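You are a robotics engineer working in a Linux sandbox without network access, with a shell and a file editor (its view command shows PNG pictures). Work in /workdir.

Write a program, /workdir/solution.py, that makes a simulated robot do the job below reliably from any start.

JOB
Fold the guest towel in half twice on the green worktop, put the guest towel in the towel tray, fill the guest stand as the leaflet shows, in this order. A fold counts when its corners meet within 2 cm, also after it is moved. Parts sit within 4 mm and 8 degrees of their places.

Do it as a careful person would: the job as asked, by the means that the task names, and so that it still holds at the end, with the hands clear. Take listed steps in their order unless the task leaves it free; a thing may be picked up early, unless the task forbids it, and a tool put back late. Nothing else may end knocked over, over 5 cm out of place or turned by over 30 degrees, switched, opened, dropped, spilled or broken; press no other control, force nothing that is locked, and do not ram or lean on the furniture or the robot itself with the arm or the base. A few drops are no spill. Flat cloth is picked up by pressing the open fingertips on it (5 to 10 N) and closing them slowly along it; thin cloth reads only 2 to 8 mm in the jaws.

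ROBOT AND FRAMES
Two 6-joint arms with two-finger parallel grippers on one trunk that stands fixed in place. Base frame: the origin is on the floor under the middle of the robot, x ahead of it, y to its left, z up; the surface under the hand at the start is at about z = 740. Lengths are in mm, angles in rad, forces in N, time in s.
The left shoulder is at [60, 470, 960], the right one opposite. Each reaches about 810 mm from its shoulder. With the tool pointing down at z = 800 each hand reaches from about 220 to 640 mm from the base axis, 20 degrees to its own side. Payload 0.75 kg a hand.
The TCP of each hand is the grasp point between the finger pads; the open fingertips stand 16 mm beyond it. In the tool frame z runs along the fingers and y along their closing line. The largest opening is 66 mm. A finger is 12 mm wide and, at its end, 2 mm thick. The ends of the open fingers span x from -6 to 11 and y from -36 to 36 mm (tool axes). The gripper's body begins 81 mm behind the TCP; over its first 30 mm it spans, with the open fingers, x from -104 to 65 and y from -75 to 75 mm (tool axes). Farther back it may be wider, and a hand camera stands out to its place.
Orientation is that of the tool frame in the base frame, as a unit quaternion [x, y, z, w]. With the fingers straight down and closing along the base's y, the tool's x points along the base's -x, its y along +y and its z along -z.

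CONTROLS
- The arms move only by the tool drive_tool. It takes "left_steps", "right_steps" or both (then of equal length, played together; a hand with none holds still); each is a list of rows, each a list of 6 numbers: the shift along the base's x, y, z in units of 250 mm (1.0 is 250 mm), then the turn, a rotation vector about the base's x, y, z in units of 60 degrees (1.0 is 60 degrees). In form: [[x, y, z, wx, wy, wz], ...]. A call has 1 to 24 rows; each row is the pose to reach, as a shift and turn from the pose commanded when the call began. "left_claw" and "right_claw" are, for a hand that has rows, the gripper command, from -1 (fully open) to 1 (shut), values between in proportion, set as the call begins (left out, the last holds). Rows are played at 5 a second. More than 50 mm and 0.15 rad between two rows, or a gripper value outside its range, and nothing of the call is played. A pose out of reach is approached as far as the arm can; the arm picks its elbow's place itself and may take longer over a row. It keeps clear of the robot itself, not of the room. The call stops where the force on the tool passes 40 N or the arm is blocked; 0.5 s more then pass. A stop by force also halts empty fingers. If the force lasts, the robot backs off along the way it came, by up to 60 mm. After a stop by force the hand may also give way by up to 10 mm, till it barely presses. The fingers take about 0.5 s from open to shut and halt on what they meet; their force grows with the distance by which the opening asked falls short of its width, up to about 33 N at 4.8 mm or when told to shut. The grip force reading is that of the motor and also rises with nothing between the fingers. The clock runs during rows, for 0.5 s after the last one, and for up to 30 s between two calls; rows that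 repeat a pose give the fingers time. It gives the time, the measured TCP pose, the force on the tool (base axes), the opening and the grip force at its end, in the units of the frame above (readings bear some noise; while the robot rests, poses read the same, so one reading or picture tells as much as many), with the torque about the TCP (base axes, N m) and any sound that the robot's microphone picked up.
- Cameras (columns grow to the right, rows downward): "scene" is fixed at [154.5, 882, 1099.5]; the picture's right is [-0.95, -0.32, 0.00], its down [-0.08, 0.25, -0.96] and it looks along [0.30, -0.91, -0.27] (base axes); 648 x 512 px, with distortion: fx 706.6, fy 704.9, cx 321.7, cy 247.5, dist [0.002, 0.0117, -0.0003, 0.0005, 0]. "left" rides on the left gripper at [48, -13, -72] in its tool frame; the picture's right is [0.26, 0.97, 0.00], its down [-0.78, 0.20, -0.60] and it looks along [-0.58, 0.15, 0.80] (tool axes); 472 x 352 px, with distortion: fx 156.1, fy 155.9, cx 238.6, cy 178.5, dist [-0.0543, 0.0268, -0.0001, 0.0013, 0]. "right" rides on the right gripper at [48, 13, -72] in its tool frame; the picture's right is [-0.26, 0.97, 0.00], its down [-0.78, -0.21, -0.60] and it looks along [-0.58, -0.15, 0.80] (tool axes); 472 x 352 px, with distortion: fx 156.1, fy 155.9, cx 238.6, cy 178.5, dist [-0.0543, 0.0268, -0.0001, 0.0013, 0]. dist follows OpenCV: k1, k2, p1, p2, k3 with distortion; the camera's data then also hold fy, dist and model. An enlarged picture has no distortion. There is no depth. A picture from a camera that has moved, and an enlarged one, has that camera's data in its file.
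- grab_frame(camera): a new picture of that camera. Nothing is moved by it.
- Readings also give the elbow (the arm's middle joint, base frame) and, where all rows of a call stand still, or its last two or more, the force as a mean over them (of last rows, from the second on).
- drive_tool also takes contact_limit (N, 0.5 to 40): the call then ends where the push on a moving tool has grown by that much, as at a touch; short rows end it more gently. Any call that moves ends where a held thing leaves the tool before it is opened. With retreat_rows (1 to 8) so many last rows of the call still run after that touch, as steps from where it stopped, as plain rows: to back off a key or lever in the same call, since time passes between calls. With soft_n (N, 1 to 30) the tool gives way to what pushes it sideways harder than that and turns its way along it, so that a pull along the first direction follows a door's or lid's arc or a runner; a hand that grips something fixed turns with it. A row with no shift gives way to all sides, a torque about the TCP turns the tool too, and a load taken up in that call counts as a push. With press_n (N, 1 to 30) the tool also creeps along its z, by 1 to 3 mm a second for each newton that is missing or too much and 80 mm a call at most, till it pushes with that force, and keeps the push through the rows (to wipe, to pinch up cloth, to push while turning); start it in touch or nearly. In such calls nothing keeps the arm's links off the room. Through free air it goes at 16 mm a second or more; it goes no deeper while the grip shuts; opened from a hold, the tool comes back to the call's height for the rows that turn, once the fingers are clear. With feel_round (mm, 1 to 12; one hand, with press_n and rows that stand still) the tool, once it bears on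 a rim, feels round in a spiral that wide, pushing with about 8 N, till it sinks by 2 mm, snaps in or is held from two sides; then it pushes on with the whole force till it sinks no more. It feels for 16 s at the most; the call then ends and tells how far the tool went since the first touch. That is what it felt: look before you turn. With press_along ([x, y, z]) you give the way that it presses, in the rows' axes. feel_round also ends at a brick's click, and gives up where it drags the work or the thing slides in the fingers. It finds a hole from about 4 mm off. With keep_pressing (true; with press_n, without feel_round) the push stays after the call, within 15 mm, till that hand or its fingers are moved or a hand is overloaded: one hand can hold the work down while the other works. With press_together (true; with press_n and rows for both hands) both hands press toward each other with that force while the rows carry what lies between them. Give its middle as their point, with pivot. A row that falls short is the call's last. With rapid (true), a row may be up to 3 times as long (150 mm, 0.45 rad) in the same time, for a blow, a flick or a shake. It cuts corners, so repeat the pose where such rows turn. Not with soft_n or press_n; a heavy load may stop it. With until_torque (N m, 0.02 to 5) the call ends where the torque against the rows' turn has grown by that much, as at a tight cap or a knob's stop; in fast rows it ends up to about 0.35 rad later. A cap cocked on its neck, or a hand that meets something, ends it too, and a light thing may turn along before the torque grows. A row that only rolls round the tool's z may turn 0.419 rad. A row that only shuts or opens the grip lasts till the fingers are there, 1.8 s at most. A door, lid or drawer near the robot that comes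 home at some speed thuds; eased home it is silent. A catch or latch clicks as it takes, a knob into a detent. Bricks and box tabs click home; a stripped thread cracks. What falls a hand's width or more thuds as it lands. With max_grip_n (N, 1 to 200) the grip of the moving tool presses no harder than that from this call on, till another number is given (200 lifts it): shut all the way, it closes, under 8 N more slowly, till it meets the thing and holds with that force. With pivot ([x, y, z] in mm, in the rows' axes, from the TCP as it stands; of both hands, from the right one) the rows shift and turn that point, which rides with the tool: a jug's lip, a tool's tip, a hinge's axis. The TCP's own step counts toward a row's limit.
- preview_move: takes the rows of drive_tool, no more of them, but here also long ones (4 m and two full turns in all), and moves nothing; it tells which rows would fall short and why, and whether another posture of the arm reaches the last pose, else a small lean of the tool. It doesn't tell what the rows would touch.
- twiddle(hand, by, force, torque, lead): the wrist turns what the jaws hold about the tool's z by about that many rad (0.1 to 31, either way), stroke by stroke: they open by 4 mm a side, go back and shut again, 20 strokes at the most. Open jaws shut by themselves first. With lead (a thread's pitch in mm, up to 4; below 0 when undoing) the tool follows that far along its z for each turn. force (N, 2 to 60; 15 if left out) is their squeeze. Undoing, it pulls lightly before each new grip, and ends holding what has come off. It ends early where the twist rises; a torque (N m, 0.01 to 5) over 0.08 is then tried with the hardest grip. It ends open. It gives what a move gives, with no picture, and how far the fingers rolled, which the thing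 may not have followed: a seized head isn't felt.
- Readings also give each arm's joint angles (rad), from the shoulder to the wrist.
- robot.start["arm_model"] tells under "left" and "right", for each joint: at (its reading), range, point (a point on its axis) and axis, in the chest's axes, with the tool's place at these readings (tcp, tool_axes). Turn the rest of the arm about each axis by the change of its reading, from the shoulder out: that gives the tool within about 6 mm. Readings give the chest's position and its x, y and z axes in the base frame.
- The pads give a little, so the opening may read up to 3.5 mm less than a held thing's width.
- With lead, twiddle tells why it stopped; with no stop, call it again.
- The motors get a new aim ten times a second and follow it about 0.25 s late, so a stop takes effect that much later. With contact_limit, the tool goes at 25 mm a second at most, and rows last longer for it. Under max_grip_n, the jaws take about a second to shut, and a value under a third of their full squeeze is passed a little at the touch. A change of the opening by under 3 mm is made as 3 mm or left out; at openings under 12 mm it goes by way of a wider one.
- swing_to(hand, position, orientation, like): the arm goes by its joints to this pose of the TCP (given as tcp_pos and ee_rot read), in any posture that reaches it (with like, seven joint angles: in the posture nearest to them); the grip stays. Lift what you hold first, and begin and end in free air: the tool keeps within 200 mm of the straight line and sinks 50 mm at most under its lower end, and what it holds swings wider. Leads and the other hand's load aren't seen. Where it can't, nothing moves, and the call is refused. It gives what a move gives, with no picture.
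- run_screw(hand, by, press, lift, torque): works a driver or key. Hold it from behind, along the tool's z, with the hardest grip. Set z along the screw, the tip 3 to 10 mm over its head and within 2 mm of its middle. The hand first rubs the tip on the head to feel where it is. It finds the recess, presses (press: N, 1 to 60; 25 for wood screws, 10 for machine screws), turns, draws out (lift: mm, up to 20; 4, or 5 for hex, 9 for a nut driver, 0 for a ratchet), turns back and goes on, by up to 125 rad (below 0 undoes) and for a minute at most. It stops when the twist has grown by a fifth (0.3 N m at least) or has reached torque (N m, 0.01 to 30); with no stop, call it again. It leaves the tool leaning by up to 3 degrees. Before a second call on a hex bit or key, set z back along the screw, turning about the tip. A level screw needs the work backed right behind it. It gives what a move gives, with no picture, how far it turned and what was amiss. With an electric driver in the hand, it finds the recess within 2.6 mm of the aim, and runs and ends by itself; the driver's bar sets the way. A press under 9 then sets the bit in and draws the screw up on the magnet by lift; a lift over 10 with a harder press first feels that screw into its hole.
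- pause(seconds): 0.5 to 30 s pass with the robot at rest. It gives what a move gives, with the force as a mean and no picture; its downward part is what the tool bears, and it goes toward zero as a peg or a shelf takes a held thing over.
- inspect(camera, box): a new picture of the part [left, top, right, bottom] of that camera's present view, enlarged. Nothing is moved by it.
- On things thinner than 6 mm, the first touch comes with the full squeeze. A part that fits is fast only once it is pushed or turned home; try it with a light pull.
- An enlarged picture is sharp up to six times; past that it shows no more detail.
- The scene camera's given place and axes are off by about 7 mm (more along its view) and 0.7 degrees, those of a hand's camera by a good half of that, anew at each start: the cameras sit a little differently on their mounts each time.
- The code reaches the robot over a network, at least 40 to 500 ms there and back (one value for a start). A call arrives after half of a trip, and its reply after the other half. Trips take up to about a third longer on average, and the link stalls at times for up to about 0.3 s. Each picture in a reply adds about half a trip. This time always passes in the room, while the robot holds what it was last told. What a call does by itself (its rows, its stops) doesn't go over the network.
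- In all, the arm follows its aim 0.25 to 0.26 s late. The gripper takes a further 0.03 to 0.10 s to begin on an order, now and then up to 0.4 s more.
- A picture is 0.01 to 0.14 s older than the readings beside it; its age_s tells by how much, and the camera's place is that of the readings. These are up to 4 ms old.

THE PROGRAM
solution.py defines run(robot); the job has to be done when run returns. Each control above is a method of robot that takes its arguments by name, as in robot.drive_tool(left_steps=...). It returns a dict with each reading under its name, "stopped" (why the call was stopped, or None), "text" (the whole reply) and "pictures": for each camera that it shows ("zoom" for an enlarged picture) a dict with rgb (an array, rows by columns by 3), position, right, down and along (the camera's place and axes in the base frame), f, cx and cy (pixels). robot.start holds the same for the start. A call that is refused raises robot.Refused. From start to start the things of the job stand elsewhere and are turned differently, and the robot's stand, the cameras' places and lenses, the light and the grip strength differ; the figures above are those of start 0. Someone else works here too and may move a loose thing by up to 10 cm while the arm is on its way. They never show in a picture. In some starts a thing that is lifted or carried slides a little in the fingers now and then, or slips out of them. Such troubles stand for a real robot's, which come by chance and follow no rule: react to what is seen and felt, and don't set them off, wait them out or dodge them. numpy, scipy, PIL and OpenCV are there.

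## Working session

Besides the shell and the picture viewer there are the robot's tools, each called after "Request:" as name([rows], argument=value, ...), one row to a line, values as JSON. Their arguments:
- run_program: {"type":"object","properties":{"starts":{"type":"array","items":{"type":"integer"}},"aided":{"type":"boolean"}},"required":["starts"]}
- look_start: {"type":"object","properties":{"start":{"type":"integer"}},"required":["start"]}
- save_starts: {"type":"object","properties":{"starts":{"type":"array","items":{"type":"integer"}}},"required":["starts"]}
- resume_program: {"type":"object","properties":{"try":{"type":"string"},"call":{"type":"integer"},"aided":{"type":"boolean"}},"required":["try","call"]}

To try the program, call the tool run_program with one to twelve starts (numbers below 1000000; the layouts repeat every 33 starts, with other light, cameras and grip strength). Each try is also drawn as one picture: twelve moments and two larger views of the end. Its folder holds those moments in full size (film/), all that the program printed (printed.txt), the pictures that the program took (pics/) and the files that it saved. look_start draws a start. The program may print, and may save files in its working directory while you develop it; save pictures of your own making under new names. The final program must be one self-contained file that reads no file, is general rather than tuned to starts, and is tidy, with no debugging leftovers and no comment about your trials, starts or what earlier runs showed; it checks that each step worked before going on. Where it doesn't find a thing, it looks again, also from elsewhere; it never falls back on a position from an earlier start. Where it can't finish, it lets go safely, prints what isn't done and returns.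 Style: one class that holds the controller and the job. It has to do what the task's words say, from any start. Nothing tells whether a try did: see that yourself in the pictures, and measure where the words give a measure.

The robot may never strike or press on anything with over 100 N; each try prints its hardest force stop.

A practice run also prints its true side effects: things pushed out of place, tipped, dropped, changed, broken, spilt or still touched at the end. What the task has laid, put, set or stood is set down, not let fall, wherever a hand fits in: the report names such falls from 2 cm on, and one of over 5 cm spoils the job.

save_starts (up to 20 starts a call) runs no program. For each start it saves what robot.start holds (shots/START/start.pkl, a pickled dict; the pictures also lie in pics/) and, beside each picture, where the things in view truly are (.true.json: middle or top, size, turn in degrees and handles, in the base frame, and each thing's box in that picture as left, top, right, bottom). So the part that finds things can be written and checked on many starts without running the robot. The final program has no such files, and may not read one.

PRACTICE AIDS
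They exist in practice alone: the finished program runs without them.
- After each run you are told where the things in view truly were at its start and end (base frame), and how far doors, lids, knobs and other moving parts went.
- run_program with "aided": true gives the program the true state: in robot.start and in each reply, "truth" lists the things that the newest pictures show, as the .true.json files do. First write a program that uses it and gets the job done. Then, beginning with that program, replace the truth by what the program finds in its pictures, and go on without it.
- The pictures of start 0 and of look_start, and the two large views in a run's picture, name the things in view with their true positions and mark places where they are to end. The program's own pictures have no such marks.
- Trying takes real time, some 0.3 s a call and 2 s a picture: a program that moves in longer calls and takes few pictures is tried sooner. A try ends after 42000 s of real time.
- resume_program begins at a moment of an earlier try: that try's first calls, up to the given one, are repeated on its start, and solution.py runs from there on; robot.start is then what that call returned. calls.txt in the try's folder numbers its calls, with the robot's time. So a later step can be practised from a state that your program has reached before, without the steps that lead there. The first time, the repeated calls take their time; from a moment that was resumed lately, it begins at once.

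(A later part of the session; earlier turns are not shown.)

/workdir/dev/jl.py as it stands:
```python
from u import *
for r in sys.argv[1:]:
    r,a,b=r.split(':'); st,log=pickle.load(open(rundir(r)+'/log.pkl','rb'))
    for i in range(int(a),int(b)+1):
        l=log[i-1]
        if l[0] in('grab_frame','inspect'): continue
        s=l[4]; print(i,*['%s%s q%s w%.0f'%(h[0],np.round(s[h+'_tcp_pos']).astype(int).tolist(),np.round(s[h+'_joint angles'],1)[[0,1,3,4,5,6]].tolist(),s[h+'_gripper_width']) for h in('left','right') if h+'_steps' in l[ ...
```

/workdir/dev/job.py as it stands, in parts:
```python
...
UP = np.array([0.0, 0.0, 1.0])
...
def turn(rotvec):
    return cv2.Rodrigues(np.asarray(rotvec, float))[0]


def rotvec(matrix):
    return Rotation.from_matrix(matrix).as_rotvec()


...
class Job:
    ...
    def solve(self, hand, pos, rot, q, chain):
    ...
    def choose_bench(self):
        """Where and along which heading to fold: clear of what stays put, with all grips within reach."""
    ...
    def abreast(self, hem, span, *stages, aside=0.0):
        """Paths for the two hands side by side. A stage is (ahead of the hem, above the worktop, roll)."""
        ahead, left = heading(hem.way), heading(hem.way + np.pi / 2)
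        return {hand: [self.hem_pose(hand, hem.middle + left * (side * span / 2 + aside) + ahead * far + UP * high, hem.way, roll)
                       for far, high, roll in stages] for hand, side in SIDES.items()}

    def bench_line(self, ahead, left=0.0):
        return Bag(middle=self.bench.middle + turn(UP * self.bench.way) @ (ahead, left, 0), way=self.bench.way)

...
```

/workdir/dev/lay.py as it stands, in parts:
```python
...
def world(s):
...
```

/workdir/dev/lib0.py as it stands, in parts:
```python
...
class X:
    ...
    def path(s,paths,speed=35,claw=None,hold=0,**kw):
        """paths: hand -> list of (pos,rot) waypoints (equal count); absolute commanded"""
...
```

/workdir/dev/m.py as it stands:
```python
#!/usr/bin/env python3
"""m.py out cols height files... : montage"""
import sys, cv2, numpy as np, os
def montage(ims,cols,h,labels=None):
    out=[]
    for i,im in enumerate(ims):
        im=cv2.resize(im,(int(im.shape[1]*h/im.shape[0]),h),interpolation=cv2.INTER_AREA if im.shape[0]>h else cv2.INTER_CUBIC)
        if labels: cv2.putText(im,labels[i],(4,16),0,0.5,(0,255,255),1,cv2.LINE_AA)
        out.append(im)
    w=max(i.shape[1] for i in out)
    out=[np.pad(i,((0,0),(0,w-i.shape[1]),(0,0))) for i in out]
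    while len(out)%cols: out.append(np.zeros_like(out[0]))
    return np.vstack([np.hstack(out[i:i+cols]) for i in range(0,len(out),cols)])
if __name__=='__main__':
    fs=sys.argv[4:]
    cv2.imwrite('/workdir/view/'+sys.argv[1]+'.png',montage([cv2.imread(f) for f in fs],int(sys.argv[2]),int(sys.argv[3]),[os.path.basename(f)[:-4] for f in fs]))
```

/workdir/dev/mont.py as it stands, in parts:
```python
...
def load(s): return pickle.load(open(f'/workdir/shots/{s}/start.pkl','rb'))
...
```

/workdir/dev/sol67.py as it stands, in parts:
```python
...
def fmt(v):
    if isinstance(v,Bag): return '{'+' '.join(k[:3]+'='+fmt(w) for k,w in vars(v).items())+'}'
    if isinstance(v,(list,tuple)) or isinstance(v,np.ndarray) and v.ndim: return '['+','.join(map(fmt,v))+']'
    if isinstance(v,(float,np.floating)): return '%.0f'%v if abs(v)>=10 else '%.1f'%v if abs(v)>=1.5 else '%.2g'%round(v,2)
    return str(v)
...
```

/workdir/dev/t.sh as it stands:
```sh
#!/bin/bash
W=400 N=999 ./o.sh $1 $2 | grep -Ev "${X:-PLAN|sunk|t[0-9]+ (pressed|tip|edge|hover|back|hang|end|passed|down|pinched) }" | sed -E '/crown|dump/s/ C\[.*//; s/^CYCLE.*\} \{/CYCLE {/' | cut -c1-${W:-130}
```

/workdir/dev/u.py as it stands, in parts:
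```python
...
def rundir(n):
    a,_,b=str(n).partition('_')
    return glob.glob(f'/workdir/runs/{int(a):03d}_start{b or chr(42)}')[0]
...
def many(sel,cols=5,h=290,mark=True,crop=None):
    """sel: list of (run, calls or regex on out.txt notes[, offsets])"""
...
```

```bash
cd /workdir/dev; cat > /tmp/bw.py <<'E'
import sys; sys.path.insert(0,'/workdir/dev')
import lay, numpy as np, pickle
S=lay.S; UP=S.UP; turn=S.turn
B={}
for s in [2,3,6,9,0,1,10,19,21,22,28,32]:
    j=lay.world(s); j.bench=b=j.choose_bench(); B[s]=b
    line=j.bench_line(-110,-15)
    def paths(span,*stages,unwound=2.3):
        both=j.abreast(line,span,*stages)
        return [(pos-20*UP,rot@turn(UP*-unwound)) for pos,rot in both['left']]
    P=paths(250,(130,220,0),unwound=0.7)+paths(160,(30,520,0))+paths(228,(-70,425,0),(25,367,0),(110,320,0),(215,170,0),(210,50,0),(190,130,0))
    q=np.array([0.9,0.5,1.0,0.3,1.0,1.0]); out=[]; prev=None
    for pos,rot in P:
        if prev:
            sp=S.rotvec(rot@prev[1].T)
            for k in np.linspace(0.1,1,10): q=j.solve('left',prev[0]+(pos-prev[0])*k,turn(sp*k)@prev[1],q,j.chain)
        else: q=j.solve('left',pos,rot,q,j.chain)
        prev=pos,rot; out.append('%.2f(%.1f,%.1f)'%(q[5],q[3],q[4]))
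    print(s,S.fmt(b.middle[:2]),'%.1f'%b.way,*out)
pickle.dump(B,open('/tmp/B.pkl','wb'))
E
python3 /tmp/bw.py
```

```text
2 [500,-52] 0.6 0.51(0.1,1.2) 2.33(-0.0,0.6) 2.54(-0.1,1.0) 2.33(-0.0,1.3) 2.17(0.0,1.4) 1.95(0.1,1.1) 1.92(0.1,0.9) 1.98(0.1,1.0)
3 [436,-116] 0.6 0.70(0.0,1.2) 2.61(-0.2,0.4) 2.75(-0.2,0.9) 2.51(-0.1,1.1) 2.34(-0.0,1.3) 2.13(0.1,1.1) 2.12(0.1,0.8) 2.17(0.0,1.0)
6 [420,-92] 0.4 0.41(0.1,1.1) 2.21(0.0,0.7) 2.45(-0.0,1.2) 2.24(0.0,1.4) 2.08(0.1,1.4) 1.85(0.1,1.1) 1.81(0.2,0.9) 1.87(0.1,1.0)
9 [468,28] 0.6 0.41(0.1,1.0) 2.28(0.0,1.0) 2.51(-0.1,1.5) 2.29(0.0,1.5) 2.09(0.1,1.3) 1.81(0.1,1.0) 1.75(0.2,0.7) 1.84(0.1,0.8)
0 [444,-164] 0.7 0.88(-0.1,1.2) 3.43(-0.9,0.2) 3.17(-0.5,0.4) 2.73(-0.2,0.8) 2.53(-0.1,1.0) 2.32(-0.0,1.2) 2.33(-0.0,0.9) 2.37(-0.0,1.1)
1 [452,-140] 0.8 0.97(-0.1,1.3) 3.67(-1.0,0.2) 3.29(-0.5,0.4) 2.84(-0.2,0.9) 2.63(-0.1,1.1) 2.42(-0.0,1.1) 2.44(-0.0,0.9) 2.47(-0.1,1.0)
10 [500,-100] 0.9 0.99(-0.1,1.3) 3.73(-1.1,0.2) 3.31(-0.5,0.4) 2.84(-0.2,0.9) 2.64(-0.1,1.2) 2.44(-0.0,1.1) 2.46(-0.1,0.8) 2.49(-0.1,1.0)
19 [444,-164] 0.7 0.88(-0.1,1.2) 3.43(-0.9,0.2) 3.17(-0.5,0.4) 2.73(-0.2,0.8) 2.53(-0.1,1.0) 2.32(-0.0,1.2) 2.33(-0.0,0.9) 2.37(-0.0,1.1)
21 [484,-92] 0.9 1.02(-0.1,1.2) 3.46(-0.8,0.2) 3.26(-0.5,0.5) 2.85(-0.2,1.0) 2.65(-0.1,1.2) 2.45(-0.0,1.1) 2.48(-0.1,0.8) 2.51(-0.1,1.0)
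22 [484,-20] 0.9 0.94(-0.1,1.1) 2.85(-0.3,0.6) 2.98(-0.2,0.9) 2.72(-0.1,1.3) 2.55(-0.1,1.4) 2.34(-0.0,0.9) 2.36(-0.0,0.6) 2.40(-0.0,0.8)
28 [460,-108] 0.9 1.07(-0.1,1.2) 3.68(-1.0,0.2) 3.35(-0.5,0.5) 2.91(-0.2,1.0) 2.70(-0.1,1.2) 2.52(-0.1,1.0) 2.55(-0.1,0.8) 2.58(-0.1,1.0)
32 [492,-76] 0.8 0.84(-0.0,1.2) 2.89(-0.3,0.3) 2.94(-0.3,0.7) 2.66(-0.1,1.1) 2.48(-0.1,1.3) 2.27(0.0,1.1) 2.28(0.0,0.8) 2.32(-0.0,1.0)
```

```bash
cd /workdir; cat src/40_cloth_vision.py; cat dev/o4.py; grep -n 'limits' src/*.py; cd dev; ./tt.sh 67 59 | grep -v '^ *PLAN\|sunk' | grep -n 'stowed\|TROUBLE\|CYCLE' | cut -c1-150
```

```text
    # ------------------------------------------------------------------ seeing the towel

    def towel_outline(self, view, z=CLOTH):
        """The towel's outline at height z, anticlockwise in 2 mm steps, and where it is seen against something else."""
        mask = np.isin(view.labels, [LABEL[name] for name in ("orange", "red", "wood")])
        surely = ndimage.binary_opening(view.labels == LABEL["orange"], np.ones((9, 9)))
        for thing in self.things.values():
            if thing.known and set(thing.colours) & {"red", "wood", "yellow"}:
                pos, rot = self.place_of(thing)
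                if (pos - view.pos) @ view.rot[2] > 60:
                    shape = grow(paint(mask.shape, [project(view, pos + piece @ rot.T) for piece in thing.pieces]), 2)
                    mask &= ~shape | surely & (thing.name == "stand")
        cells = np.indices(MAP_SHAPE).transpose(1, 2, 0)
        seen = (np.dstack([from_cells(cells), np.full(MAP_SHAPE, z)]) - view.pos) @ view.rot.T
        pixels = np.clip(seen[..., :2] / np.maximum(seen[..., 2:], 1e-3) * view.focal + view.centre, -9, 9000)
        labels = sample(view.labels, pixels, outside=LABEL["hidden"])
        cover = sample(cv2.GaussianBlur(mask.astype(np.float32), (0, 0), 0.7), pixels, True)
        patches, count = ndimage.label(cv2.morphologyEx((cover > 0.5).astype(np.uint8), cv2.MORPH_OPEN, np.ones((2, 2))))
        near = length(from_cells(cells) - view.pos[:2]) < 2.2 * (view.pos[2] - z)
        worth = ndimage.sum(near & (labels == LABEL["orange"]), patches, np.arange(count + 1)) * (np.arange(count + 1) > 0)
        if worth.max() * CELL ** 2 < 2500:
            return None
        patch = grow(patches == worth.argmax(), 2)
        fine = cv2.resize(cover * patch, None, fx=2, fy=2) > 0.5
        contours = cv2.findContours(fine.astype(np.uint8), cv2.RETR_EXTERNAL, cv2.CHAIN_APPROX_NONE)[0]
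        points = from_cells(max(contours, key=len)[:, 0, ::-1] / 2 - 0.25)
        points = ndimage.gaussian_filter1d(points, 1.0, axis=0, mode="wrap")
        points = np.vstack([points, points[0]])
        way = np.r_[0, np.cumsum(length(np.diff(points, axis=0)))]
        points = np.stack([np.interp(np.arange(0, way[-1], 2.0), way, column) for column in points.T], 1)
        hidden = grow(labels == LABEL["hidden"], 3.5)
        clear = sample(hidden.astype(np.uint8), to_cells(points)[None, :, ::-1], outside=1)[0] == 0
        return Bag(points=points, clear=clear, mask=(cover > 0.5) & patch, hidden=hidden,
                   shade=sample(view.tone[..., 2].astype(np.float32), pixels, True))

    @staticmethod
    def flat_corners(outline):
        """The outline's right-angled corners, best first. A low `flaw` means straight edges and even shade."""
        if outline is None:
            return []
        points, count = outline.points, len(outline.points)
        ahead, behind = (unit(np.roll(points, -k, 0) - points) for k in (14, -14))
        sharpness = (ahead * behind).sum(1) - 9 * (ahead[:, 0] * behind[:, 1] < ahead[:, 1] * behind[:, 0])
        corners = []
        for i in np.nonzero((sharpness == ndimage.maximum_filter1d(sharpness, 21, mode="wrap")) & (sharpness > -0.5))[0]:
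            lines, bends = [], []
            for side in (1, -1):
                index = (i + side * np.arange(3, 23)) % count
                index = index[:np.argmin(np.r_[outline.clear[index], False])]
                if len(index) < 12:
                    break
                near = points[index]
                way = np.linalg.svd(near - near.mean(0))[2][0]
                way = way * np.sign(way @ (near[-1] - near[0]))
                lines.append((near.mean(0), way)), bends.append(np.std(near @ [-way[1], way[0]]))
            if len(lines) < 2:
                continue
            (a, u), (b, v) = lines
            skew = abs(np.arcsin(np.clip(u @ v, -1, 1)))
            if skew > 0.6:
                continue
            tip = a + u * np.linalg.solve(np.c_[u, -v], b - a)[0]
            grid = np.stack(np.meshgrid(np.arange(5, 56, 2.0), np.arange(5, 56, 2.0)), -1).reshape(-1, 2)
            grid = grid[length(grid) < 62]
            cells = to_cells(tip + grid @ np.array([u, v]))[None, :, ::-1]
            free = sample(outline.hidden.astype(np.uint8), cells)[0] == 0
            shade = sample(cv2.GaussianBlur(outline.shade, (0, 0), 1.0), cells, True)[0][free]
            uneven = np.std(shade) if free.mean() > 0.5 else 0.1
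            flaw = skew / 0.12 + max(bends) / 0.8 + uneven / 0.025 + length(tip - points[i]) / 4
            corners.append(Bag(tip=at(tip, TABLE), inward=unit(at(u + v, 0)), flaw=flaw))
        return sorted(corners, key=lambda corner: corner.flaw)

    @staticmethod
    def corner_near(outline, guess, edges, within):
        """The corner close to a guess whose edges run off in these two directions, or None."""
        if outline is None:
            return None
        local = (outline.points[outline.clear] - guess[:2]) @ edges[:, :2].T
        near = local[length(local) < within + 15]
        if not len(near):
            return None
        tip = near[near.sum(1).argmin()].copy()
        for k in (0, 1, 0, 1):
            across, along = (local - tip).T[[k, 1 - k]]
            band = (along > 12) & (along < 36) & (np.abs(across) < 0.8 * along)
            if band.sum() < 4:
                return None
            tip[k] += np.median(across[band])
        return at(guess + tip @ edges, TABLE) if length(tip) < within else None

    def see_towel(self, hand, z=CLOTH):
        """Takes a picture, brings the map up to date with it and returns the towel's outline."""
        outline = self.towel_outline(self.look(hand, THINGS), z)
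        if outline is not None:
            self.ground.towel = largest(outline.mask | self.ground.towel & outline.hidden)
        return outline

    def see_hem(self, hem, within, sense=1, hands=HANDS):
        """Brings a hem's place up to date. Returns whether each of these hands saw its own corner of it.

        With sense 1 the cloth lies beyond the hem, with -1 before it.
        """
        ahead, left = heading(hem.way), heading(hem.way + np.pi / 2)
        guesses = [hem.middle + left * SIDES[hand] * hem.width / 2 for hand in hands]
        corners = [self.corner_near(self.see_towel(hand), guess, np.array([ahead * sense, -left * SIDES[hand]]), within)
                   for hand, guess in zip(hands, guesses)]
        self.note("back" if self.holds_cloth("left") else "hover", corners, pic=self.holds_cloth("left"))  # DEBUG
        shifts = [corner - guess for corner, guess in zip(corners, guesses) if corner is not None]
        if len(shifts) == 2:
            if abs(length(corners[0] - corners[1]) - hem.width) > 16:
                return False
            vars(hem).update(vars(self.hem_between(*corners)))
        elif shifts:
            hem.middle = hem.middle + shifts[0]
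        return len(shifts) == len(hands)

    @staticmethod
    def hem_between(left, right):
        return Bag(middle=(left + right) / 2, way=bearing(left - right) - np.pi / 2, width=length(left - right))

    def sheet(self, outlines, way):
        """The smallest rectangle round the towel as these outlines have it, its first axis close to a heading."""
        outlines = [outline for outline in outlines if outline is not None]
        if not outlines:
            raise Trouble("the towel isn't to be seen")
        mask = np.any([one.mask for one in outlines], 0) & np.all([one.mask | one.hidden for one in outlines], 0)
        points = MAP_POINTS[largest(ndimage.binary_opening(mask, np.ones((3, 3))))]
        if len(points) < 100:
            raise Trouble("the pictures of the towel disagree")
        middle, _, angle = cv2.minAreaRect(points.astype(np.float32))
        way += wrap(np.radians(angle) - way, np.pi / 2)
        size = np.ptp(points @ turn(UP * way)[:2, :2], axis=0)
        return Bag(middle=at(middle, TABLE), way=way, size=size, fill=len(points) * CELL ** 2 / size.prod())

    def lowest_ray(self, hand, near, within):
        """The camera's place, and its ray to the lowest point of the cloth that hangs near a plumb line, or None.

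        Woodwork of a like colour is told from the cloth by its going on down, far below the camera.
        """
        view = self.picture(hand)
        ahead = at(near - view.pos, 0)
        slopes, sides = np.arange(-0.32, 1.7, 0.005), np.arange(-1, 1, 0.005)
        sides = sides[np.abs(sides) * length(ahead) < within + 50]
        rays = unit(ahead) + sides[:, None] * np.cross(UP, unit(ahead)) + slopes[:, None, None] * UP
        pixels = project(view, view.pos + 100 * rays)
        red, blue, light = sample(view.tone.astype(np.float32), pixels, True).transpose(2, 0, 1)
        warm = (red > 0.36) & (blue < 0.1) & (light > -2.6)
        hidden = ~warm & (sample(view.labels, pixels, outside=LABEL["hidden"]) == LABEL["hidden"])
        rooted = np.logical_and.accumulate(grow(warm | hidden, 2))
        warm &= ~grow(rooted & ((rooted & warm)[slopes < -0.05].sum(0) > 5), 5)
        cloth = ndimage.binary_opening(warm & (red > 0.5), np.ones((4, 4)))
        patches, _ = ndimage.label(warm | hidden & grow(cloth, 30))
        main = patches == np.bincount(patches[cloth & (slopes > 0.15)[:, None]], minlength=1).argmax()
        cloth = ndimage.binary_propagation(cloth & main, mask=warm) & (np.abs(sides) * length(ahead) < within)
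        return (view.pos, unit(rays[cloth][:16].mean(0))) if cloth.sum() > 60 else None
def exp(x):
    j=begin(x); notes(j)
    for k in range(4):
        if j.state['clock']>680: break
        if not j.persist(j.do_towel,1): j.persist(j.free_hands,2); j.survey()
        j.rest(*HANDS)
src/10_motion.py:28:                   axes=unit(np.array(model["axis"])[JOINTS]), limits=np.array(model["range"])[JOINTS],
```

```bash
cd /workdir/dev; cat tt.sh; grep -n 'stowed\|TROUBLE\|CYCLE' ../runs/067_*/out.txt | cut -c10-130
```

```text
#!/bin/bash
# one line per cycle
W=400 ./t.sh $1 $2 | python3 -c "
import sys,re
for l in sys.stdin:
    l=l.rstrip()
    if 'out.txt' in l: print('\n'+l.split('/')[0],end='')
    elif l.startswith('CYCLE'): print('\n  ',end='')
    elif m:=re.search(r'took (\d+) l([\d.]+).* r([\d.]+)',l): print('%s%s'%(m[1],'x' if min(float(m[2]),float(m[3]))<0.1 else ''),end=' ')
    elif m:=re.search(r'(\d+) t\d+ crown (.*)',l): print('cr@'+m[1],[a for a,b in eval(m[2]) if a>135 and b<6.8],end=' ')
    elif m:=re.search(r'(\d+) t\d+ (dump|missed|unseen)',l): print(m[2]+'@'+m[1],end=' ')
    elif m:=re.search(r'(\d+) t\d+ (sheet|stowed).*siz=(\S+) fil=([\d.]+).* C(\[.*)',l):
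        import numpy as np; C=np.array(eval(m[5]))[:,:2]; d=np.linalg.norm(C[:,None]-C,axis=2)
        print(m[2][:2]+'@'+m[1],m[3],'e%d'%(d.max() if d.max()<150 else max(d[0,3],d[1,2])),end=' ')
    elif 'STOP' in l: print('STOP@'+l.split()[1]+('slip'+l[l.index('(')+1] if 'left the tool' in l else l[10:70]),end=' ')
    elif l.startswith('TROUBLE'): print('' if 'stopped in' in l else '!'+l[8:70].replace('Mishap: ',''),end=' ')
    elif 'SHORT' in l: print('S@'+l.split()[1],end=' ')
    elif not re.search(r' (lift|over|end|close|put|diagonal|jut)\b',l): print('\n',l[:150],end='')
print()"
67_start52/out.txt:13:CYCLE {} {mid=[436,-140,740] way=0.6 mer=-1.1 roo=8.6}
67_start52/out.txt:82:419 t587 stowed {mid=[426,-591,740] way=0.57 siz=[203,146] fil=0.94} 8.4 C[[-367,-416,7],[-360,-426
67_start52/out.txt:83:CYCLE {} {mid=[436,-140,740] way=0.6 mer=0.55 roo=10}
67_start52/out.txt:84:TROUBLE 444 Mishap: the fingers don't get hold of the towel
67_start52/out.txt:85:CYCLE {} {mid=[436,-140,740] way=0.6 mer=0.5 roo=10}
67_start52/out.txt:146:726 t1017 stowed {mid=[436,-591,740] way=0.39 siz=[206,148] fil=0.93} 16 C[[-369,-404,7],[-364,-41
67_start54/out.txt:11:CYCLE {} {mid=[476,-92,740] way=0.9 mer=20 roo=32}
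67_start54/out.txt:43:TROUBLE 245 Mishap: a pose is out of reach
67_start54/out.txt:46:TROUBLE 257 Mishap: a pose is out of reach
67_start54/out.txt:47:CYCLE {} {mid=[476,-92,740] way=0.9 mer=20 roo=32}
67_start54/out.txt:84:TROUBLE 455 Mishap: a pose is out of reach
67_start54/out.txt:85:TROUBLE 467 Mishap: a pose is out of reach
67_start57/out.txt:13:CYCLE {} {mid=[460,-68,740] way=0.6 mer=29 roo=41}
67_start57/out.txt:57:310 t442 stowed {mid=[486,-430,740] way=-0.43 siz=[205,144] fil=0.95} 19 C[[-282,-258,25],[-287,-25
67_start57/out.txt:58:CYCLE {} {mid=[460,-68,740] way=0.6 mer=29 roo=41}
67_start57/out.txt:59:TROUBLE 335 Mishap: the fingers don't get hold of the towel
67_start57/out.txt:60:CYCLE {} {mid=[460,-68,740] way=0.6 mer=29 roo=41}
67_start57/out.txt:122:605 t858 stowed {mid=[483,-426,740] way=-0.43 siz=[204,145] fil=0.95} 21 C[[-293,-258,18],[-291,-2
67_start59/out.txt:9:CYCLE {} {mid=[484,-52,740] way=0.6 mer=31 roo=65}
67_start59/out.txt:52:281 t378 stowed {mid=[526,-454,740] way=-0.48 siz=[202,143] fil=0.96} 22 C[[-286,-294,25],[-295,-29
67_start59/out.txt:53:CYCLE {} {mid=[484,-52,740] way=0.6 mer=31 roo=65}
67_start59/out.txt:54:TROUBLE 306 Mishap: the fingers don't get hold of the towel
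67_start59/out.txt:55:CYCLE {} {mid=[484,-52,740] way=0.6 mer=31 roo=65}
67_start59/out.txt:98:508 t691 stowed {mid=[534,-456,740] way=-0.5 siz=[205,145] fil=0.95} 19 C[[-280,-298,7],[-285,-305,
67_start62/out.txt:13:CYCLE {} {mid=[444,-100,740] way=0.6 mer=29 roo=40}
67_start62/out.txt:56:313 t457 stowed {mid=[543,-517,740] way=-0.02 siz=[200,142] fil=0.95} 23 C[[-265,-388,26],[-270,-39
67_start62/out.txt:57:CYCLE {} {mid=[444,-100,740] way=0.6 mer=29 roo=40}
67_start62/out.txt:58:TROUBLE 338 Mishap: the fingers don't get hold of the towel
67_start62/out.txt:59:CYCLE {} {mid=[444,-100,740] way=0.6 mer=29 roo=40}
67_start62/out.txt:67:TROUBLE 385 Mishap: stopped in row 19 (left hand): the force on the tool passed its limit at 40 N (
67_start62/out.txt:68:CYCLE {} {mid=[444,-100,740] way=0.6 mer=30 roo=40}
67_start62/out.txt:115:596 t887 stowed {mid=[545,-510,740] way=-0.07 siz=[204,145] fil=0.93} 15 C[[-269,-389,17],[-264,-3
67_start65/out.txt:15:CYCLE {} {mid=[460,-92,740] way=0.6 mer=24 roo=30}
67_start65/out.txt:60:342 t597 stowed {mid=[494,-419,740] way=0.49 siz=[203,148] fil=0.95} 16 C[[-261,-338,29],[-264,-339
67_start65/out.txt:61:CYCLE {} {mid=[460,-92,740] way=0.6 mer=24 roo=30}
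67_start65/out.txt:78:TROUBLE 428 Mishap: the towel slipped out
```

```bash
cd /workdir/dev; python3 jl.py 67_59:281:306 | cut -c1-120; python3 -c "
from u import *
many([('67_59',[284,286,288,290,292,294])],3,260)"; sed -n 61,78p ../runs/067_start65/out.txt | cut -c1-170; sed -n 59,67p ../runs/067_start62/out.txt | cut -c1-170
```

```text
282 r[296, -421, 1008] q[0.2, -0.5, 2.2, 0.1, 1.3, 0.2] w66  
283 r[480, -8, 857] q[0.8, 0.9, 0.9, 0.1, 1.0, -0.0] w66  
285 r[401, -43, 1030] q[0.9, 0.5, 0.9, 0.1, 1.4, -0.0] w66  
287 r[483, -9, 874] q[0.8, 0.8, 0.9, 0.1, 1.0, -0.0] w66  
289 r[402, -42, 1028] q[0.9, 0.5, 1.0, 0.1, 1.4, -0.0] w66  
291 r[483, -12, 875] q[0.8, 0.8, 0.9, 0.1, 1.0, -0.0] w66  
293 r[392, -41, 1032] q[0.9, 0.5, 1.0, 0.1, 1.4, -0.0] w66  
295 r[493, -15, 872] q[0.8, 0.9, 0.9, 0.1, 1.1, -0.0] w66  
297 r[398, -35, 1028] q[0.9, 0.5, 0.9, 0.1, 1.4, -0.0] w66  
299 r[484, -16, 869] q[0.8, 0.8, 0.9, 0.1, 1.0, -0.0] w66  
301 r[403, -42, 1040] q[0.9, 0.5, 0.9, 0.1, 1.5, -0.0] w66  
303 r[482, -9, 871] q[0.8, 0.8, 0.9, 0.1, 1.0, -0.0] w66  
305 r[396, -38, 1033] q[0.9, 0.5, 0.9, 0.1, 1.5, -0.0] w66  
CYCLE {} {mid=[460,-92,740] way=0.6 mer=24 roo=30}
355 t623 pressed [[0.1,0.5,14]]
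359 t628 pinched  r14{}
372 t655 tip [-92,-49,-41] 196
374 t659 tip [-91,-52,-41] 196
376 t661 tip [-90,-56,-40] 195
381 t666 took 193 l6.7{} r13{}
384 t675 passed  C[[27,181,549],[87,177,602],[63,168,576],[33,188,557]]
398 t697 tip [-14,-26,-63] 159
400 t700 tip [-15,-27,-64] 159
402 t703 tip [-15,-27,-64] 160
407 t708 took 156 l6.3{1:[41,48,8],2:[63,28,22]} r5.0{0:[-56,-11,31]}
410 t716 passed  C[[-78,56,500],[62,72,517],[-5,50,482],[-29,12,509]]
418 t730 tip [-8.3,-11,3.6] 294
420 t733 tip [-1,-24,4.7] 293
422 t736 tip [-0.21,-27,5.3] 293
427 t742 took 280 l0.2{1:[18,-54,-16],2:[18,2,-28]} r5.0{}
TROUBLE 428 Mishap: the towel slipped out
CYCLE {} {mid=[444,-100,740] way=0.6 mer=29 roo=40}
358 t526 pressed [[2.6,0.5,15]]
362 t529 pinched  r12{}
375 t553 tip [-107,3.4,-25] 209
377 t555 tip [-107,4.3,-25] 210
379 t557 tip [-104,0.72,-25] 209
384 t563 took 197 l7.1{} r10{}
  STOP 385 row 19 (left hand): the force on the tool passed its limit at 40
TROUBLE 385 Mishap: stopped in row 19 (left hand): the force on the tool passed its limit at 40 N (the readings are from after the stop); the commanded pose is now the me
```

View /workdir/view/a.png

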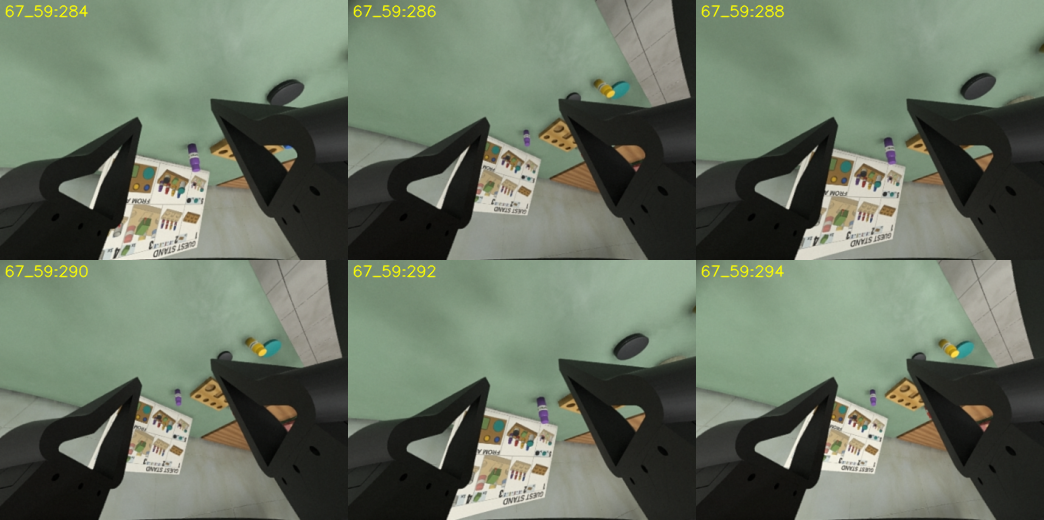

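```bash
cd /workdir/dev; python3 jl.py 67_62:378:388 | cut -c1-200; python3 - <<'E'
from u import *
st,log=pickle.load(open(rundir('67_62')+'/log.pkl','rb'))
l=log[384]; print(l[2]['text'][:1200])
for i in (380,384):
    s=log[i][4]; print(s['left_contact_force'],s['right_contact_force'])
many([('67_62',[382,383,384]),('67_65',[425,426,427])],3,300)
E
python3 jl.py 67_65:421:432 | cut -c1-200
```

```text
378 l[366, -22, 998] q[0.8, 0.5, 1.8, 2.0, 0.9, -2.3] w66  
380 l[374, -82, 1000] q[0.8, 0.6, 1.5, 2.0, 0.8, -2.2] w66  
381 l[374, -82, 1000] q[0.8, 0.6, 1.5, 2.0, 0.8, -2.2] w7  
385 l[396, 60, 1365] q[0.8, 0.1, 0.8, 0.3, 1.0, -0.3] w6 r[382, -50, 1280] q[0.8, 0.2, 0.9, 0.5, 1.2, -0.5] w10 row 19 (left hand): the force on the tool passed  
386 l[387, 70, 880] q[0.8, 0.4, 1.7, 0.2, 0.6, -0.3] w5 r[373, -60, 869] q[0.9, 0.4, 1.7, 0.3, 0.7, -0.7] w10  
387 l[400, 66, 814] q[0.8, 0.6, 1.6, 0.1, 0.6, -0.2] w5 r[379, -62, 802] q[0.9, 0.6, 1.6, 0.2, 0.6, -0.6] w10  
388 l[401, 66, 814] q[0.8, 0.6, 1.6, 0.1, 0.6, -0.2] w66 r[381, -61, 802] q[0.9, 0.6, 1.6, 0.2, 0.6, -0.6] w66  
clock: 568.0
left_tcp_pos: [395.6, 59.7, 1365.4]
left_ee_rot: [0.403, 0.695, -0.31, 0.508]
left_contact_force: [2.1, -5.9, 5.5]
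left_mean force: [-17.15, 7.27, -32.26]
left_wrist_torque: [0.15, -0.11, 0.09]
left_gripper_width: 6.5
left_gripper_force: 17.0
left_joint angles: [0.782, 0.14, 0.0, 0.808, 0.342, 0.96, -0.267]
left_elbow: [131.0, 399.0, 1249.0]
right_tcp_pos: [381.7, -50.4, 1279.8]
right_ee_rot: [-0.545, 0.69, 0.273, 0.39]
right_contact_force: [11.3, 12.4, 17.4]
right_mean force: [-8.3, -3.07, -2.84]
right_wrist_torque: [-0.11, 0.17, 0.02]
right_gripper_width: 10.4
right_gripper_force: 24.0
right_joint angles: [0.757, 0.188, 0.0, 0.876, 0.466, 1.192, -0.546]
right_elbow: [142.9, -391.0, 1243.1]
left joints allow a turn about the tool's z of: [2.793, -3.316]
right joints allow a turn about the tool's z of: [3.491, -2.443]
chest position: [-0.1, -0.2, 960.0]
chest axes: [[1.0, 0.0, 0.0], [0.0, 1.0, 0.0], [0.0, 0.0, 1.0]]
stops so far: 1, the hardest at 40 N
stopped in row 19 (left hand): the force on the tool passed its limit at 40 N (the readings are from after the stop); the commanded pose is now the measured one
[-0.6, 1.3, -1.1] [9.9, 13.3, 7.3]
[2.1, -5.9, 5.5] [11.3, 12.4, 17.4]
421 l[396, -38, 1004] q[0.8, 0.5, 1.6, 2.0, 0.9, -2.3] w66  
423 l[398, -95, 1005] q[0.8, 0.6, 1.4, 2.0, 0.8, -2.2] w66  
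424 l[398, -96, 1008] q[0.8, 0.6, 1.4, 2.0, 0.8, -2.2] w0  
428 l[390, 72, 1404] q[0.8, 0.1, 0.8, 0.3, 0.9, -0.3] w0 r[389, -125, 1213] q[0.6, -0.0, 1.4, 0.6, 1.1, -0.7] w5  
429 l[289, 433, 1011] q[0.2, -0.5, 2.2, -0.0, 1.3, 0.2] w66  
430 r[503, -69, 946] q[0.7, 0.7, 0.9, 0.0, 1.3, 0.0] w5  
431 r[524, -54, 795] q[0.7, 1.0, 0.8, 0.0, 1.1, 0.1] w5  
432 r[524, -55, 791] q[0.7, 1.1, 0.7, 0.0, 1.1, 0.1] w66  
```

View /workdir/view/a.png

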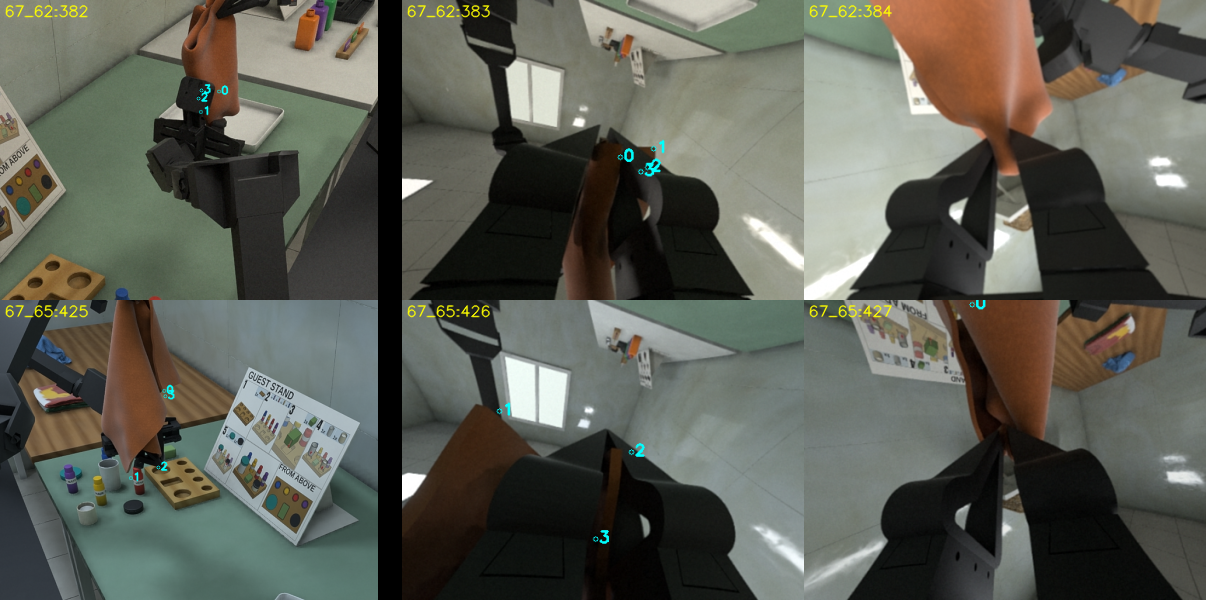

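```bash
cd /workdir/dev; cat h.py; grep -h ' jut\| stowed\| sheet' ../runs/067_*/out.txt | sed 's/{mid=[^ ]* way=[^ ]*//' | cut -c1-150
```

```text
"""dev harness: logging proxy, replay and truth helpers"""
import pickle, time, glob, os, numpy as np, cv2, traceback
np.set_printoptions(suppress=True,precision=1,linewidth=220)
def strip(r):
    r=dict(r); r['pictures']={c:dict({k:v for k,v in p.items() if k!='rgb'},png=cv2.imencode('.png',p['rgb'])[1]) for c,p in r.get('pictures',{}).items()}
    return r
def unstrip(r):
    r=dict(r); r['pictures']={c:(dict(p,rgb=cv2.imdecode(p['png'],1)) if 'png' in p else p) for c,p in r.get('pictures',{}).items()}
    return r
class EndOfLog(BaseException): pass
def rundir(n):
    a,_,b=str(n).partition('_')
    return glob.glob(f'/workdir/runs/{int(a):03d}_start{b or chr(42)}')[0]
class Proxy:
    def __init__(s,robot,replay=None,upto=None):
        s.live=robot; s.log=[]; s.old=[]; s.t0=time.time(); s.state=None
        s.Refused=robot.Refused if robot is not None else RuntimeError
        if replay:
            st,log=pickle.load(open(rundir(replay)+'/log.pkl','rb')); s.start=unstrip(st); s.old=log[:upto]
        else: s.start=robot.start
        s.last=s.state=s.start; s.truths={}; s.note(s.start)
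    def note(s,r):
        for t in r.get('truth',[]): s.truths.setdefault(t['name'],{}).update(t)
    def __getattr__(s,name):
        def f(**k):
            n=len(s.log)
            if n<len(s.old):
                if s.old[n][0]!=name: print('REPLAY DIVERGED at',n+1,s.old[n][0],name); raise EndOfLog
                r=unstrip(s.old[n][2]); k=s.old[n][1]
            elif s.live is None: raise EndOfLog
            else: r=getattr(s.live,name)(**k)
            if 'clock' in r: s.state=r
            s.last=r; s.note(r)
            s.log.append((name,k,strip(r),None,{a:b for a,b in s.state.items() if a not in('pictures','truth','text')}))
            if 'out of reach' in r.get('text','') and s.__dict__.setdefault('shorts',0)<6: s.shorts+=1; print('  SHORT',n+1,[t[:1]+t[t.index('(row'):].replace('(1 is at the shoulder)','')[:80] for t in r['text'].split('\n') if 'out of reach' in t and '(row' in t])
            if r.get('stopped'): print('  STOP',n+1,r['stopped'][11:75])
            return r
        return f
    def save(s): pickle.dump((strip(s.start),s.log),open('log.pkl','wb'))
    def tag(s): return '[%d t%.0f r%.0f]'%(len(s.log),s.state['clock'],time.time()-s.t0)
    def corners(s): return np.array(s.truths['guest towel']['own_corners'])
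    def tw(s,tag=''):
        t=s.truths['guest towel']; print(s.tag(),tag,'towel',np.array(t['own_corners']).astype(int).tolist(),t['lies_open'],{k:v for k,v in t.items() if k not in('own_corners','lies_open','name','corners','centre','top_z','box')} or '')
        return s.corners()
    def szoom(s,P,r=250):
        p=s.start['pictures']['scene']; q=np.array([p['right'],p['down'],p['along']])@(np.array(P)-p['position']); u=q[:2]/q[2]*p['f']+[p['cx'],p['cy']]; w=r*p['f']/q[2]
        b=np.clip([u[0]-w*1.26,u[1]-w,u[0]+w*1.26,u[1]+w],0,[648,512,648,512])
        return s.inspect(camera='scene',box=[int(v) for v in b])
def harness(robot,fn,replay=None,upto=None):
    import sys,io
    x=Proxy(robot,replay,upto); out=sys.stdout; sys.stdout=open('out.txt','w',buffering=1)
    try: fn(x)
    except Exception: traceback.print_exc(file=sys.stdout)
    finally:
        print(x.tag(),'end'); sys.stdout=out; x.save()

NAME={'stand':'guest stand','tray':'towel tray','soap':'wrapped guest soap','tumbler':'guest tumbler'}
def frame(j):
    """function mapping true positions into the program's frame"""
    A=[];B=[]
    for n,t in j.things.items():
        tt=j.robot.truths.get(NAME.get(n,n))
        if t.known and tt: A.append(j.estimate[t.slots[:2]]); B.append(tt.get('centre',tt.get('top'))[:2])
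    A=np.array(A);B=np.array(B); k=np.linalg.norm(A-B-np.median(A-B,0),axis=1)<10; A=A[k];B=B[k]
    a=A-A.mean(0); b=B-B.mean(0); th=np.arctan2((b[:,0]*a[:,1]-b[:,1]*a[:,0]).sum(),(a*b).sum())
    R=cv2.Rodrigues(np.array([0,0,th]))[0]
    return lambda P:(np.array(P,float)-np.r_[B.mean(0),0])@R.T+np.r_[A.mean(0),0]
349 t495 jut [-2.2,-5.7,0] C[[-74,-128,3],[-66,151,3],[-74,137,7],[-76,-136,9]]
353 t498 sheet  jut=[1.4,-5.9,0] siz=[203,293] fil=0.96} C[[-74,-128,3],[-66,151,3],[-74,137,7],[-76,-136,9]]
386 t534 jut [-0.13,-0.35,0] C[[-54,41,3],[-46,37,23],[-62,34,14],[-54,30,8]]
390 t538 sheet  siz=[209,140] fil=0.94} C[[-54,41,3],[-46,37,23],[-62,34,14],[-54,30,8]]
419 t587 stowed  siz=[203,146] fil=0.94} 8.4 C[[-367,-416,7],[-360,-426,27],[-365,-430,18],[-361,-431,12]]
657 t923 jut [-1.6,0.48,0] C[[-79,-121,3],[-69,157,3],[-76,148,7],[-78,-125,9]]
661 t925 sheet  jut=[-1.6,-0.51,0] siz=[201,302] fil=0.93} C[[-79,-121,3],[-69,157,3],[-76,148,7],[-78,-125,9]]
694 t966 jut [2.1,-7.4,0] C[[-60,49,3],[-53,42,24],[-67,39,14],[-61,45,9]]
698 t970 sheet  siz=[211,143] fil=0.93} C[[-60,49,3],[-53,42,24],[-67,39,14],[-61,45,9]]
726 t1017 stowed  siz=[206,148] fil=0.93} 16 C[[-369,-404,7],[-364,-416,25],[-368,-425,15],[-363,-415,11]]
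242 t350 jut [-1.9,-5.7,0] C[[-84,152,3],[-90,-126,3],[-88,-137,10],[-85,138,11]]
246 t353 sheet  jut=[1.7,-5.8,0] siz=[201,305] fil=0.91} C[[-84,152,3],[-90,-126,3],[-88,-137,10],[-85,138,11]]
279 t392 jut [1.8,2.6,0] C[[-75,9,25],[-72,4,3],[-70,-6,10],[-75,-4,15]]
283 t396 sheet  siz=[209,140] fil=0.95} C[[-75,9,25],[-72,4,3],[-70,-6,10],[-75,-4,15]]
310 t442 stowed  siz=[205,144] fil=0.95} 19 C[[-282,-258,25],[-287,-257,7],[-293,-261,14],[-289,-263,19]]
537 t761 jut [-2.1,0.41,0] C[[-72,140,9],[-83,-132,9],[-85,-131,3],[-73,148,3]]
541 t764 sheet  jut=[-2.0,-0.87,0] siz=[199,293] fil=0.95} C[[-72,140,9],[-83,-132,9],[-85,-131,3],[-73,148,3]]
574 t807 jut [4.1,1.3,0] C[[-56,-6,14],[-51,-9,9],[-52,-7,3],[-54,8,24]]
578 t811 sheet  siz=[207,136] fil=0.95} C[[-56,-6,14],[-51,-9,9],[-52,-7,3],[-54,8,24]]
605 t858 stowed  siz=[204,145] fil=0.95} 21 C[[-293,-258,18],[-291,-265,12],[-289,-260,7],[-283,-250,27]]
211 t288 jut [-0.01,-0.68,0] C[[-81,144,3],[-82,-136,3],[-74,-142,11],[-84,135,9]]
215 t291 sheet  jut=[0.38,-0.57,0] siz=[203,307] fil=0.9} C[[-81,144,3],[-82,-136,3],[-74,-142,11],[-84,135,9]]
249 t327 jut [3.3,0.52,0] C[[-65,23,23],[-72,14,3],[-72,11,9],[-71,8,14]]
253 t331 sheet  siz=[207,140] fil=0.97} C[[-65,23,23],[-72,14,3],[-72,11,9],[-71,8,14]]
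281 t378 stowed  siz=[202,143] fil=0.96} 22 C[[-286,-294,25],[-295,-295,7],[-297,-297,13],[-300,-299,18]]
439 t599 jut [-0.58,-5.4,0] C[[-74,-135,3],[-71,146,3],[-75,135,8],[-74,-142,8]]
443 t601 sheet  jut=[2.6,-4.8,0] siz=[203,294] fil=0.94} C[[-74,-135,3],[-71,146,3],[-75,135,8],[-74,-142,8]]
477 t642 jut [0.94,1.4,0] C[[-68,12,3],[-60,9,30],[-73,5,14],[-69,2,8]]
481 t647 sheet  siz=[210,136] fil=0.95} C[[-68,12,3],[-60,9,30],[-73,5,14],[-69,2,8]]
508 t691 stowed  siz=[205,145] fil=0.95} 19 C[[-280,-298,7],[-285,-305,32],[-292,-302,16],[-292,-303,11]]
244 t357 jut [-0.78,-2.8,0] C[[-80,154,3],[-89,-124,3],[-89,-131,8],[-83,144,9]]
248 t360 sheet  jut=[0.95,-2.8,0] siz=[202,294] fil=0.94} C[[-80,154,3],[-89,-124,3],[-89,-131,8],[-83,144,9]]
281 t404 jut [2.4,0.93,0] C[[-66,18,23],[-69,12,3],[-70,5,8],[-70,8,14]]
285 t408 sheet  siz=[209,140] fil=0.95} C[[-66,18,23],[-69,12,3],[-70,5,8],[-70,8,14]]
313 t457 stowed  siz=[200,142] fil=0.95} 23 C[[-265,-388,26],[-270,-390,7],[-274,-398,12],[-273,-396,18]]
527 t787 jut [-1.4,-8.0,0] C[[-75,143,12],[-83,-133,8],[-85,-122,3],[-74,156,3]]
531 t790 sheet  jut=[3.4,-7.4,0] siz=[200,288] fil=0.97} C[[-75,143,12],[-83,-133,8],[-85,-122,3],[-74,156,3]]
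565 t835 jut [-0.52,2.3,0] C[[-74,16,14],[-68,14,8],[-71,25,3],[-66,19,22]]
569 t839 sheet  siz=[208,142] fil=0.95} C[[-74,16,14],[-68,14,8],[-71,25,3],[-66,19,22]]
596 t887 stowed  siz=[204,145] fil=0.93} 15 C[[-269,-389,17],[-264,-395,11],[-262,-380,7],[-264,-388,26]]
272 t480 jut [-1,-7.1,0] C[[-94,137,3],[-82,-140,3],[-76,-151,10],[-95,121,17]]
276 t483 sheet  jut=[3.2,-6.5,0] siz=[203,296] fil=0.93} C[[-94,137,3],[-82,-140,3],[-76,-151,10],[-95,121,17]]
310 t534 jut [2.3,-1.4,0] C[[-63,-2,26],[-65,-2,3],[-62,-10,8],[-67,-13,14]]
314 t539 sheet  siz=[207,144] fil=0.95} C[[-63,-2,26],[-65,-2,3],[-62,-10,8],[-67,-13,14]]
342 t597 stowed  siz=[203,148] fil=0.95} 16 C[[-261,-338,29],[-264,-339,7],[-264,-345,12],[-263,-351,18]]
```

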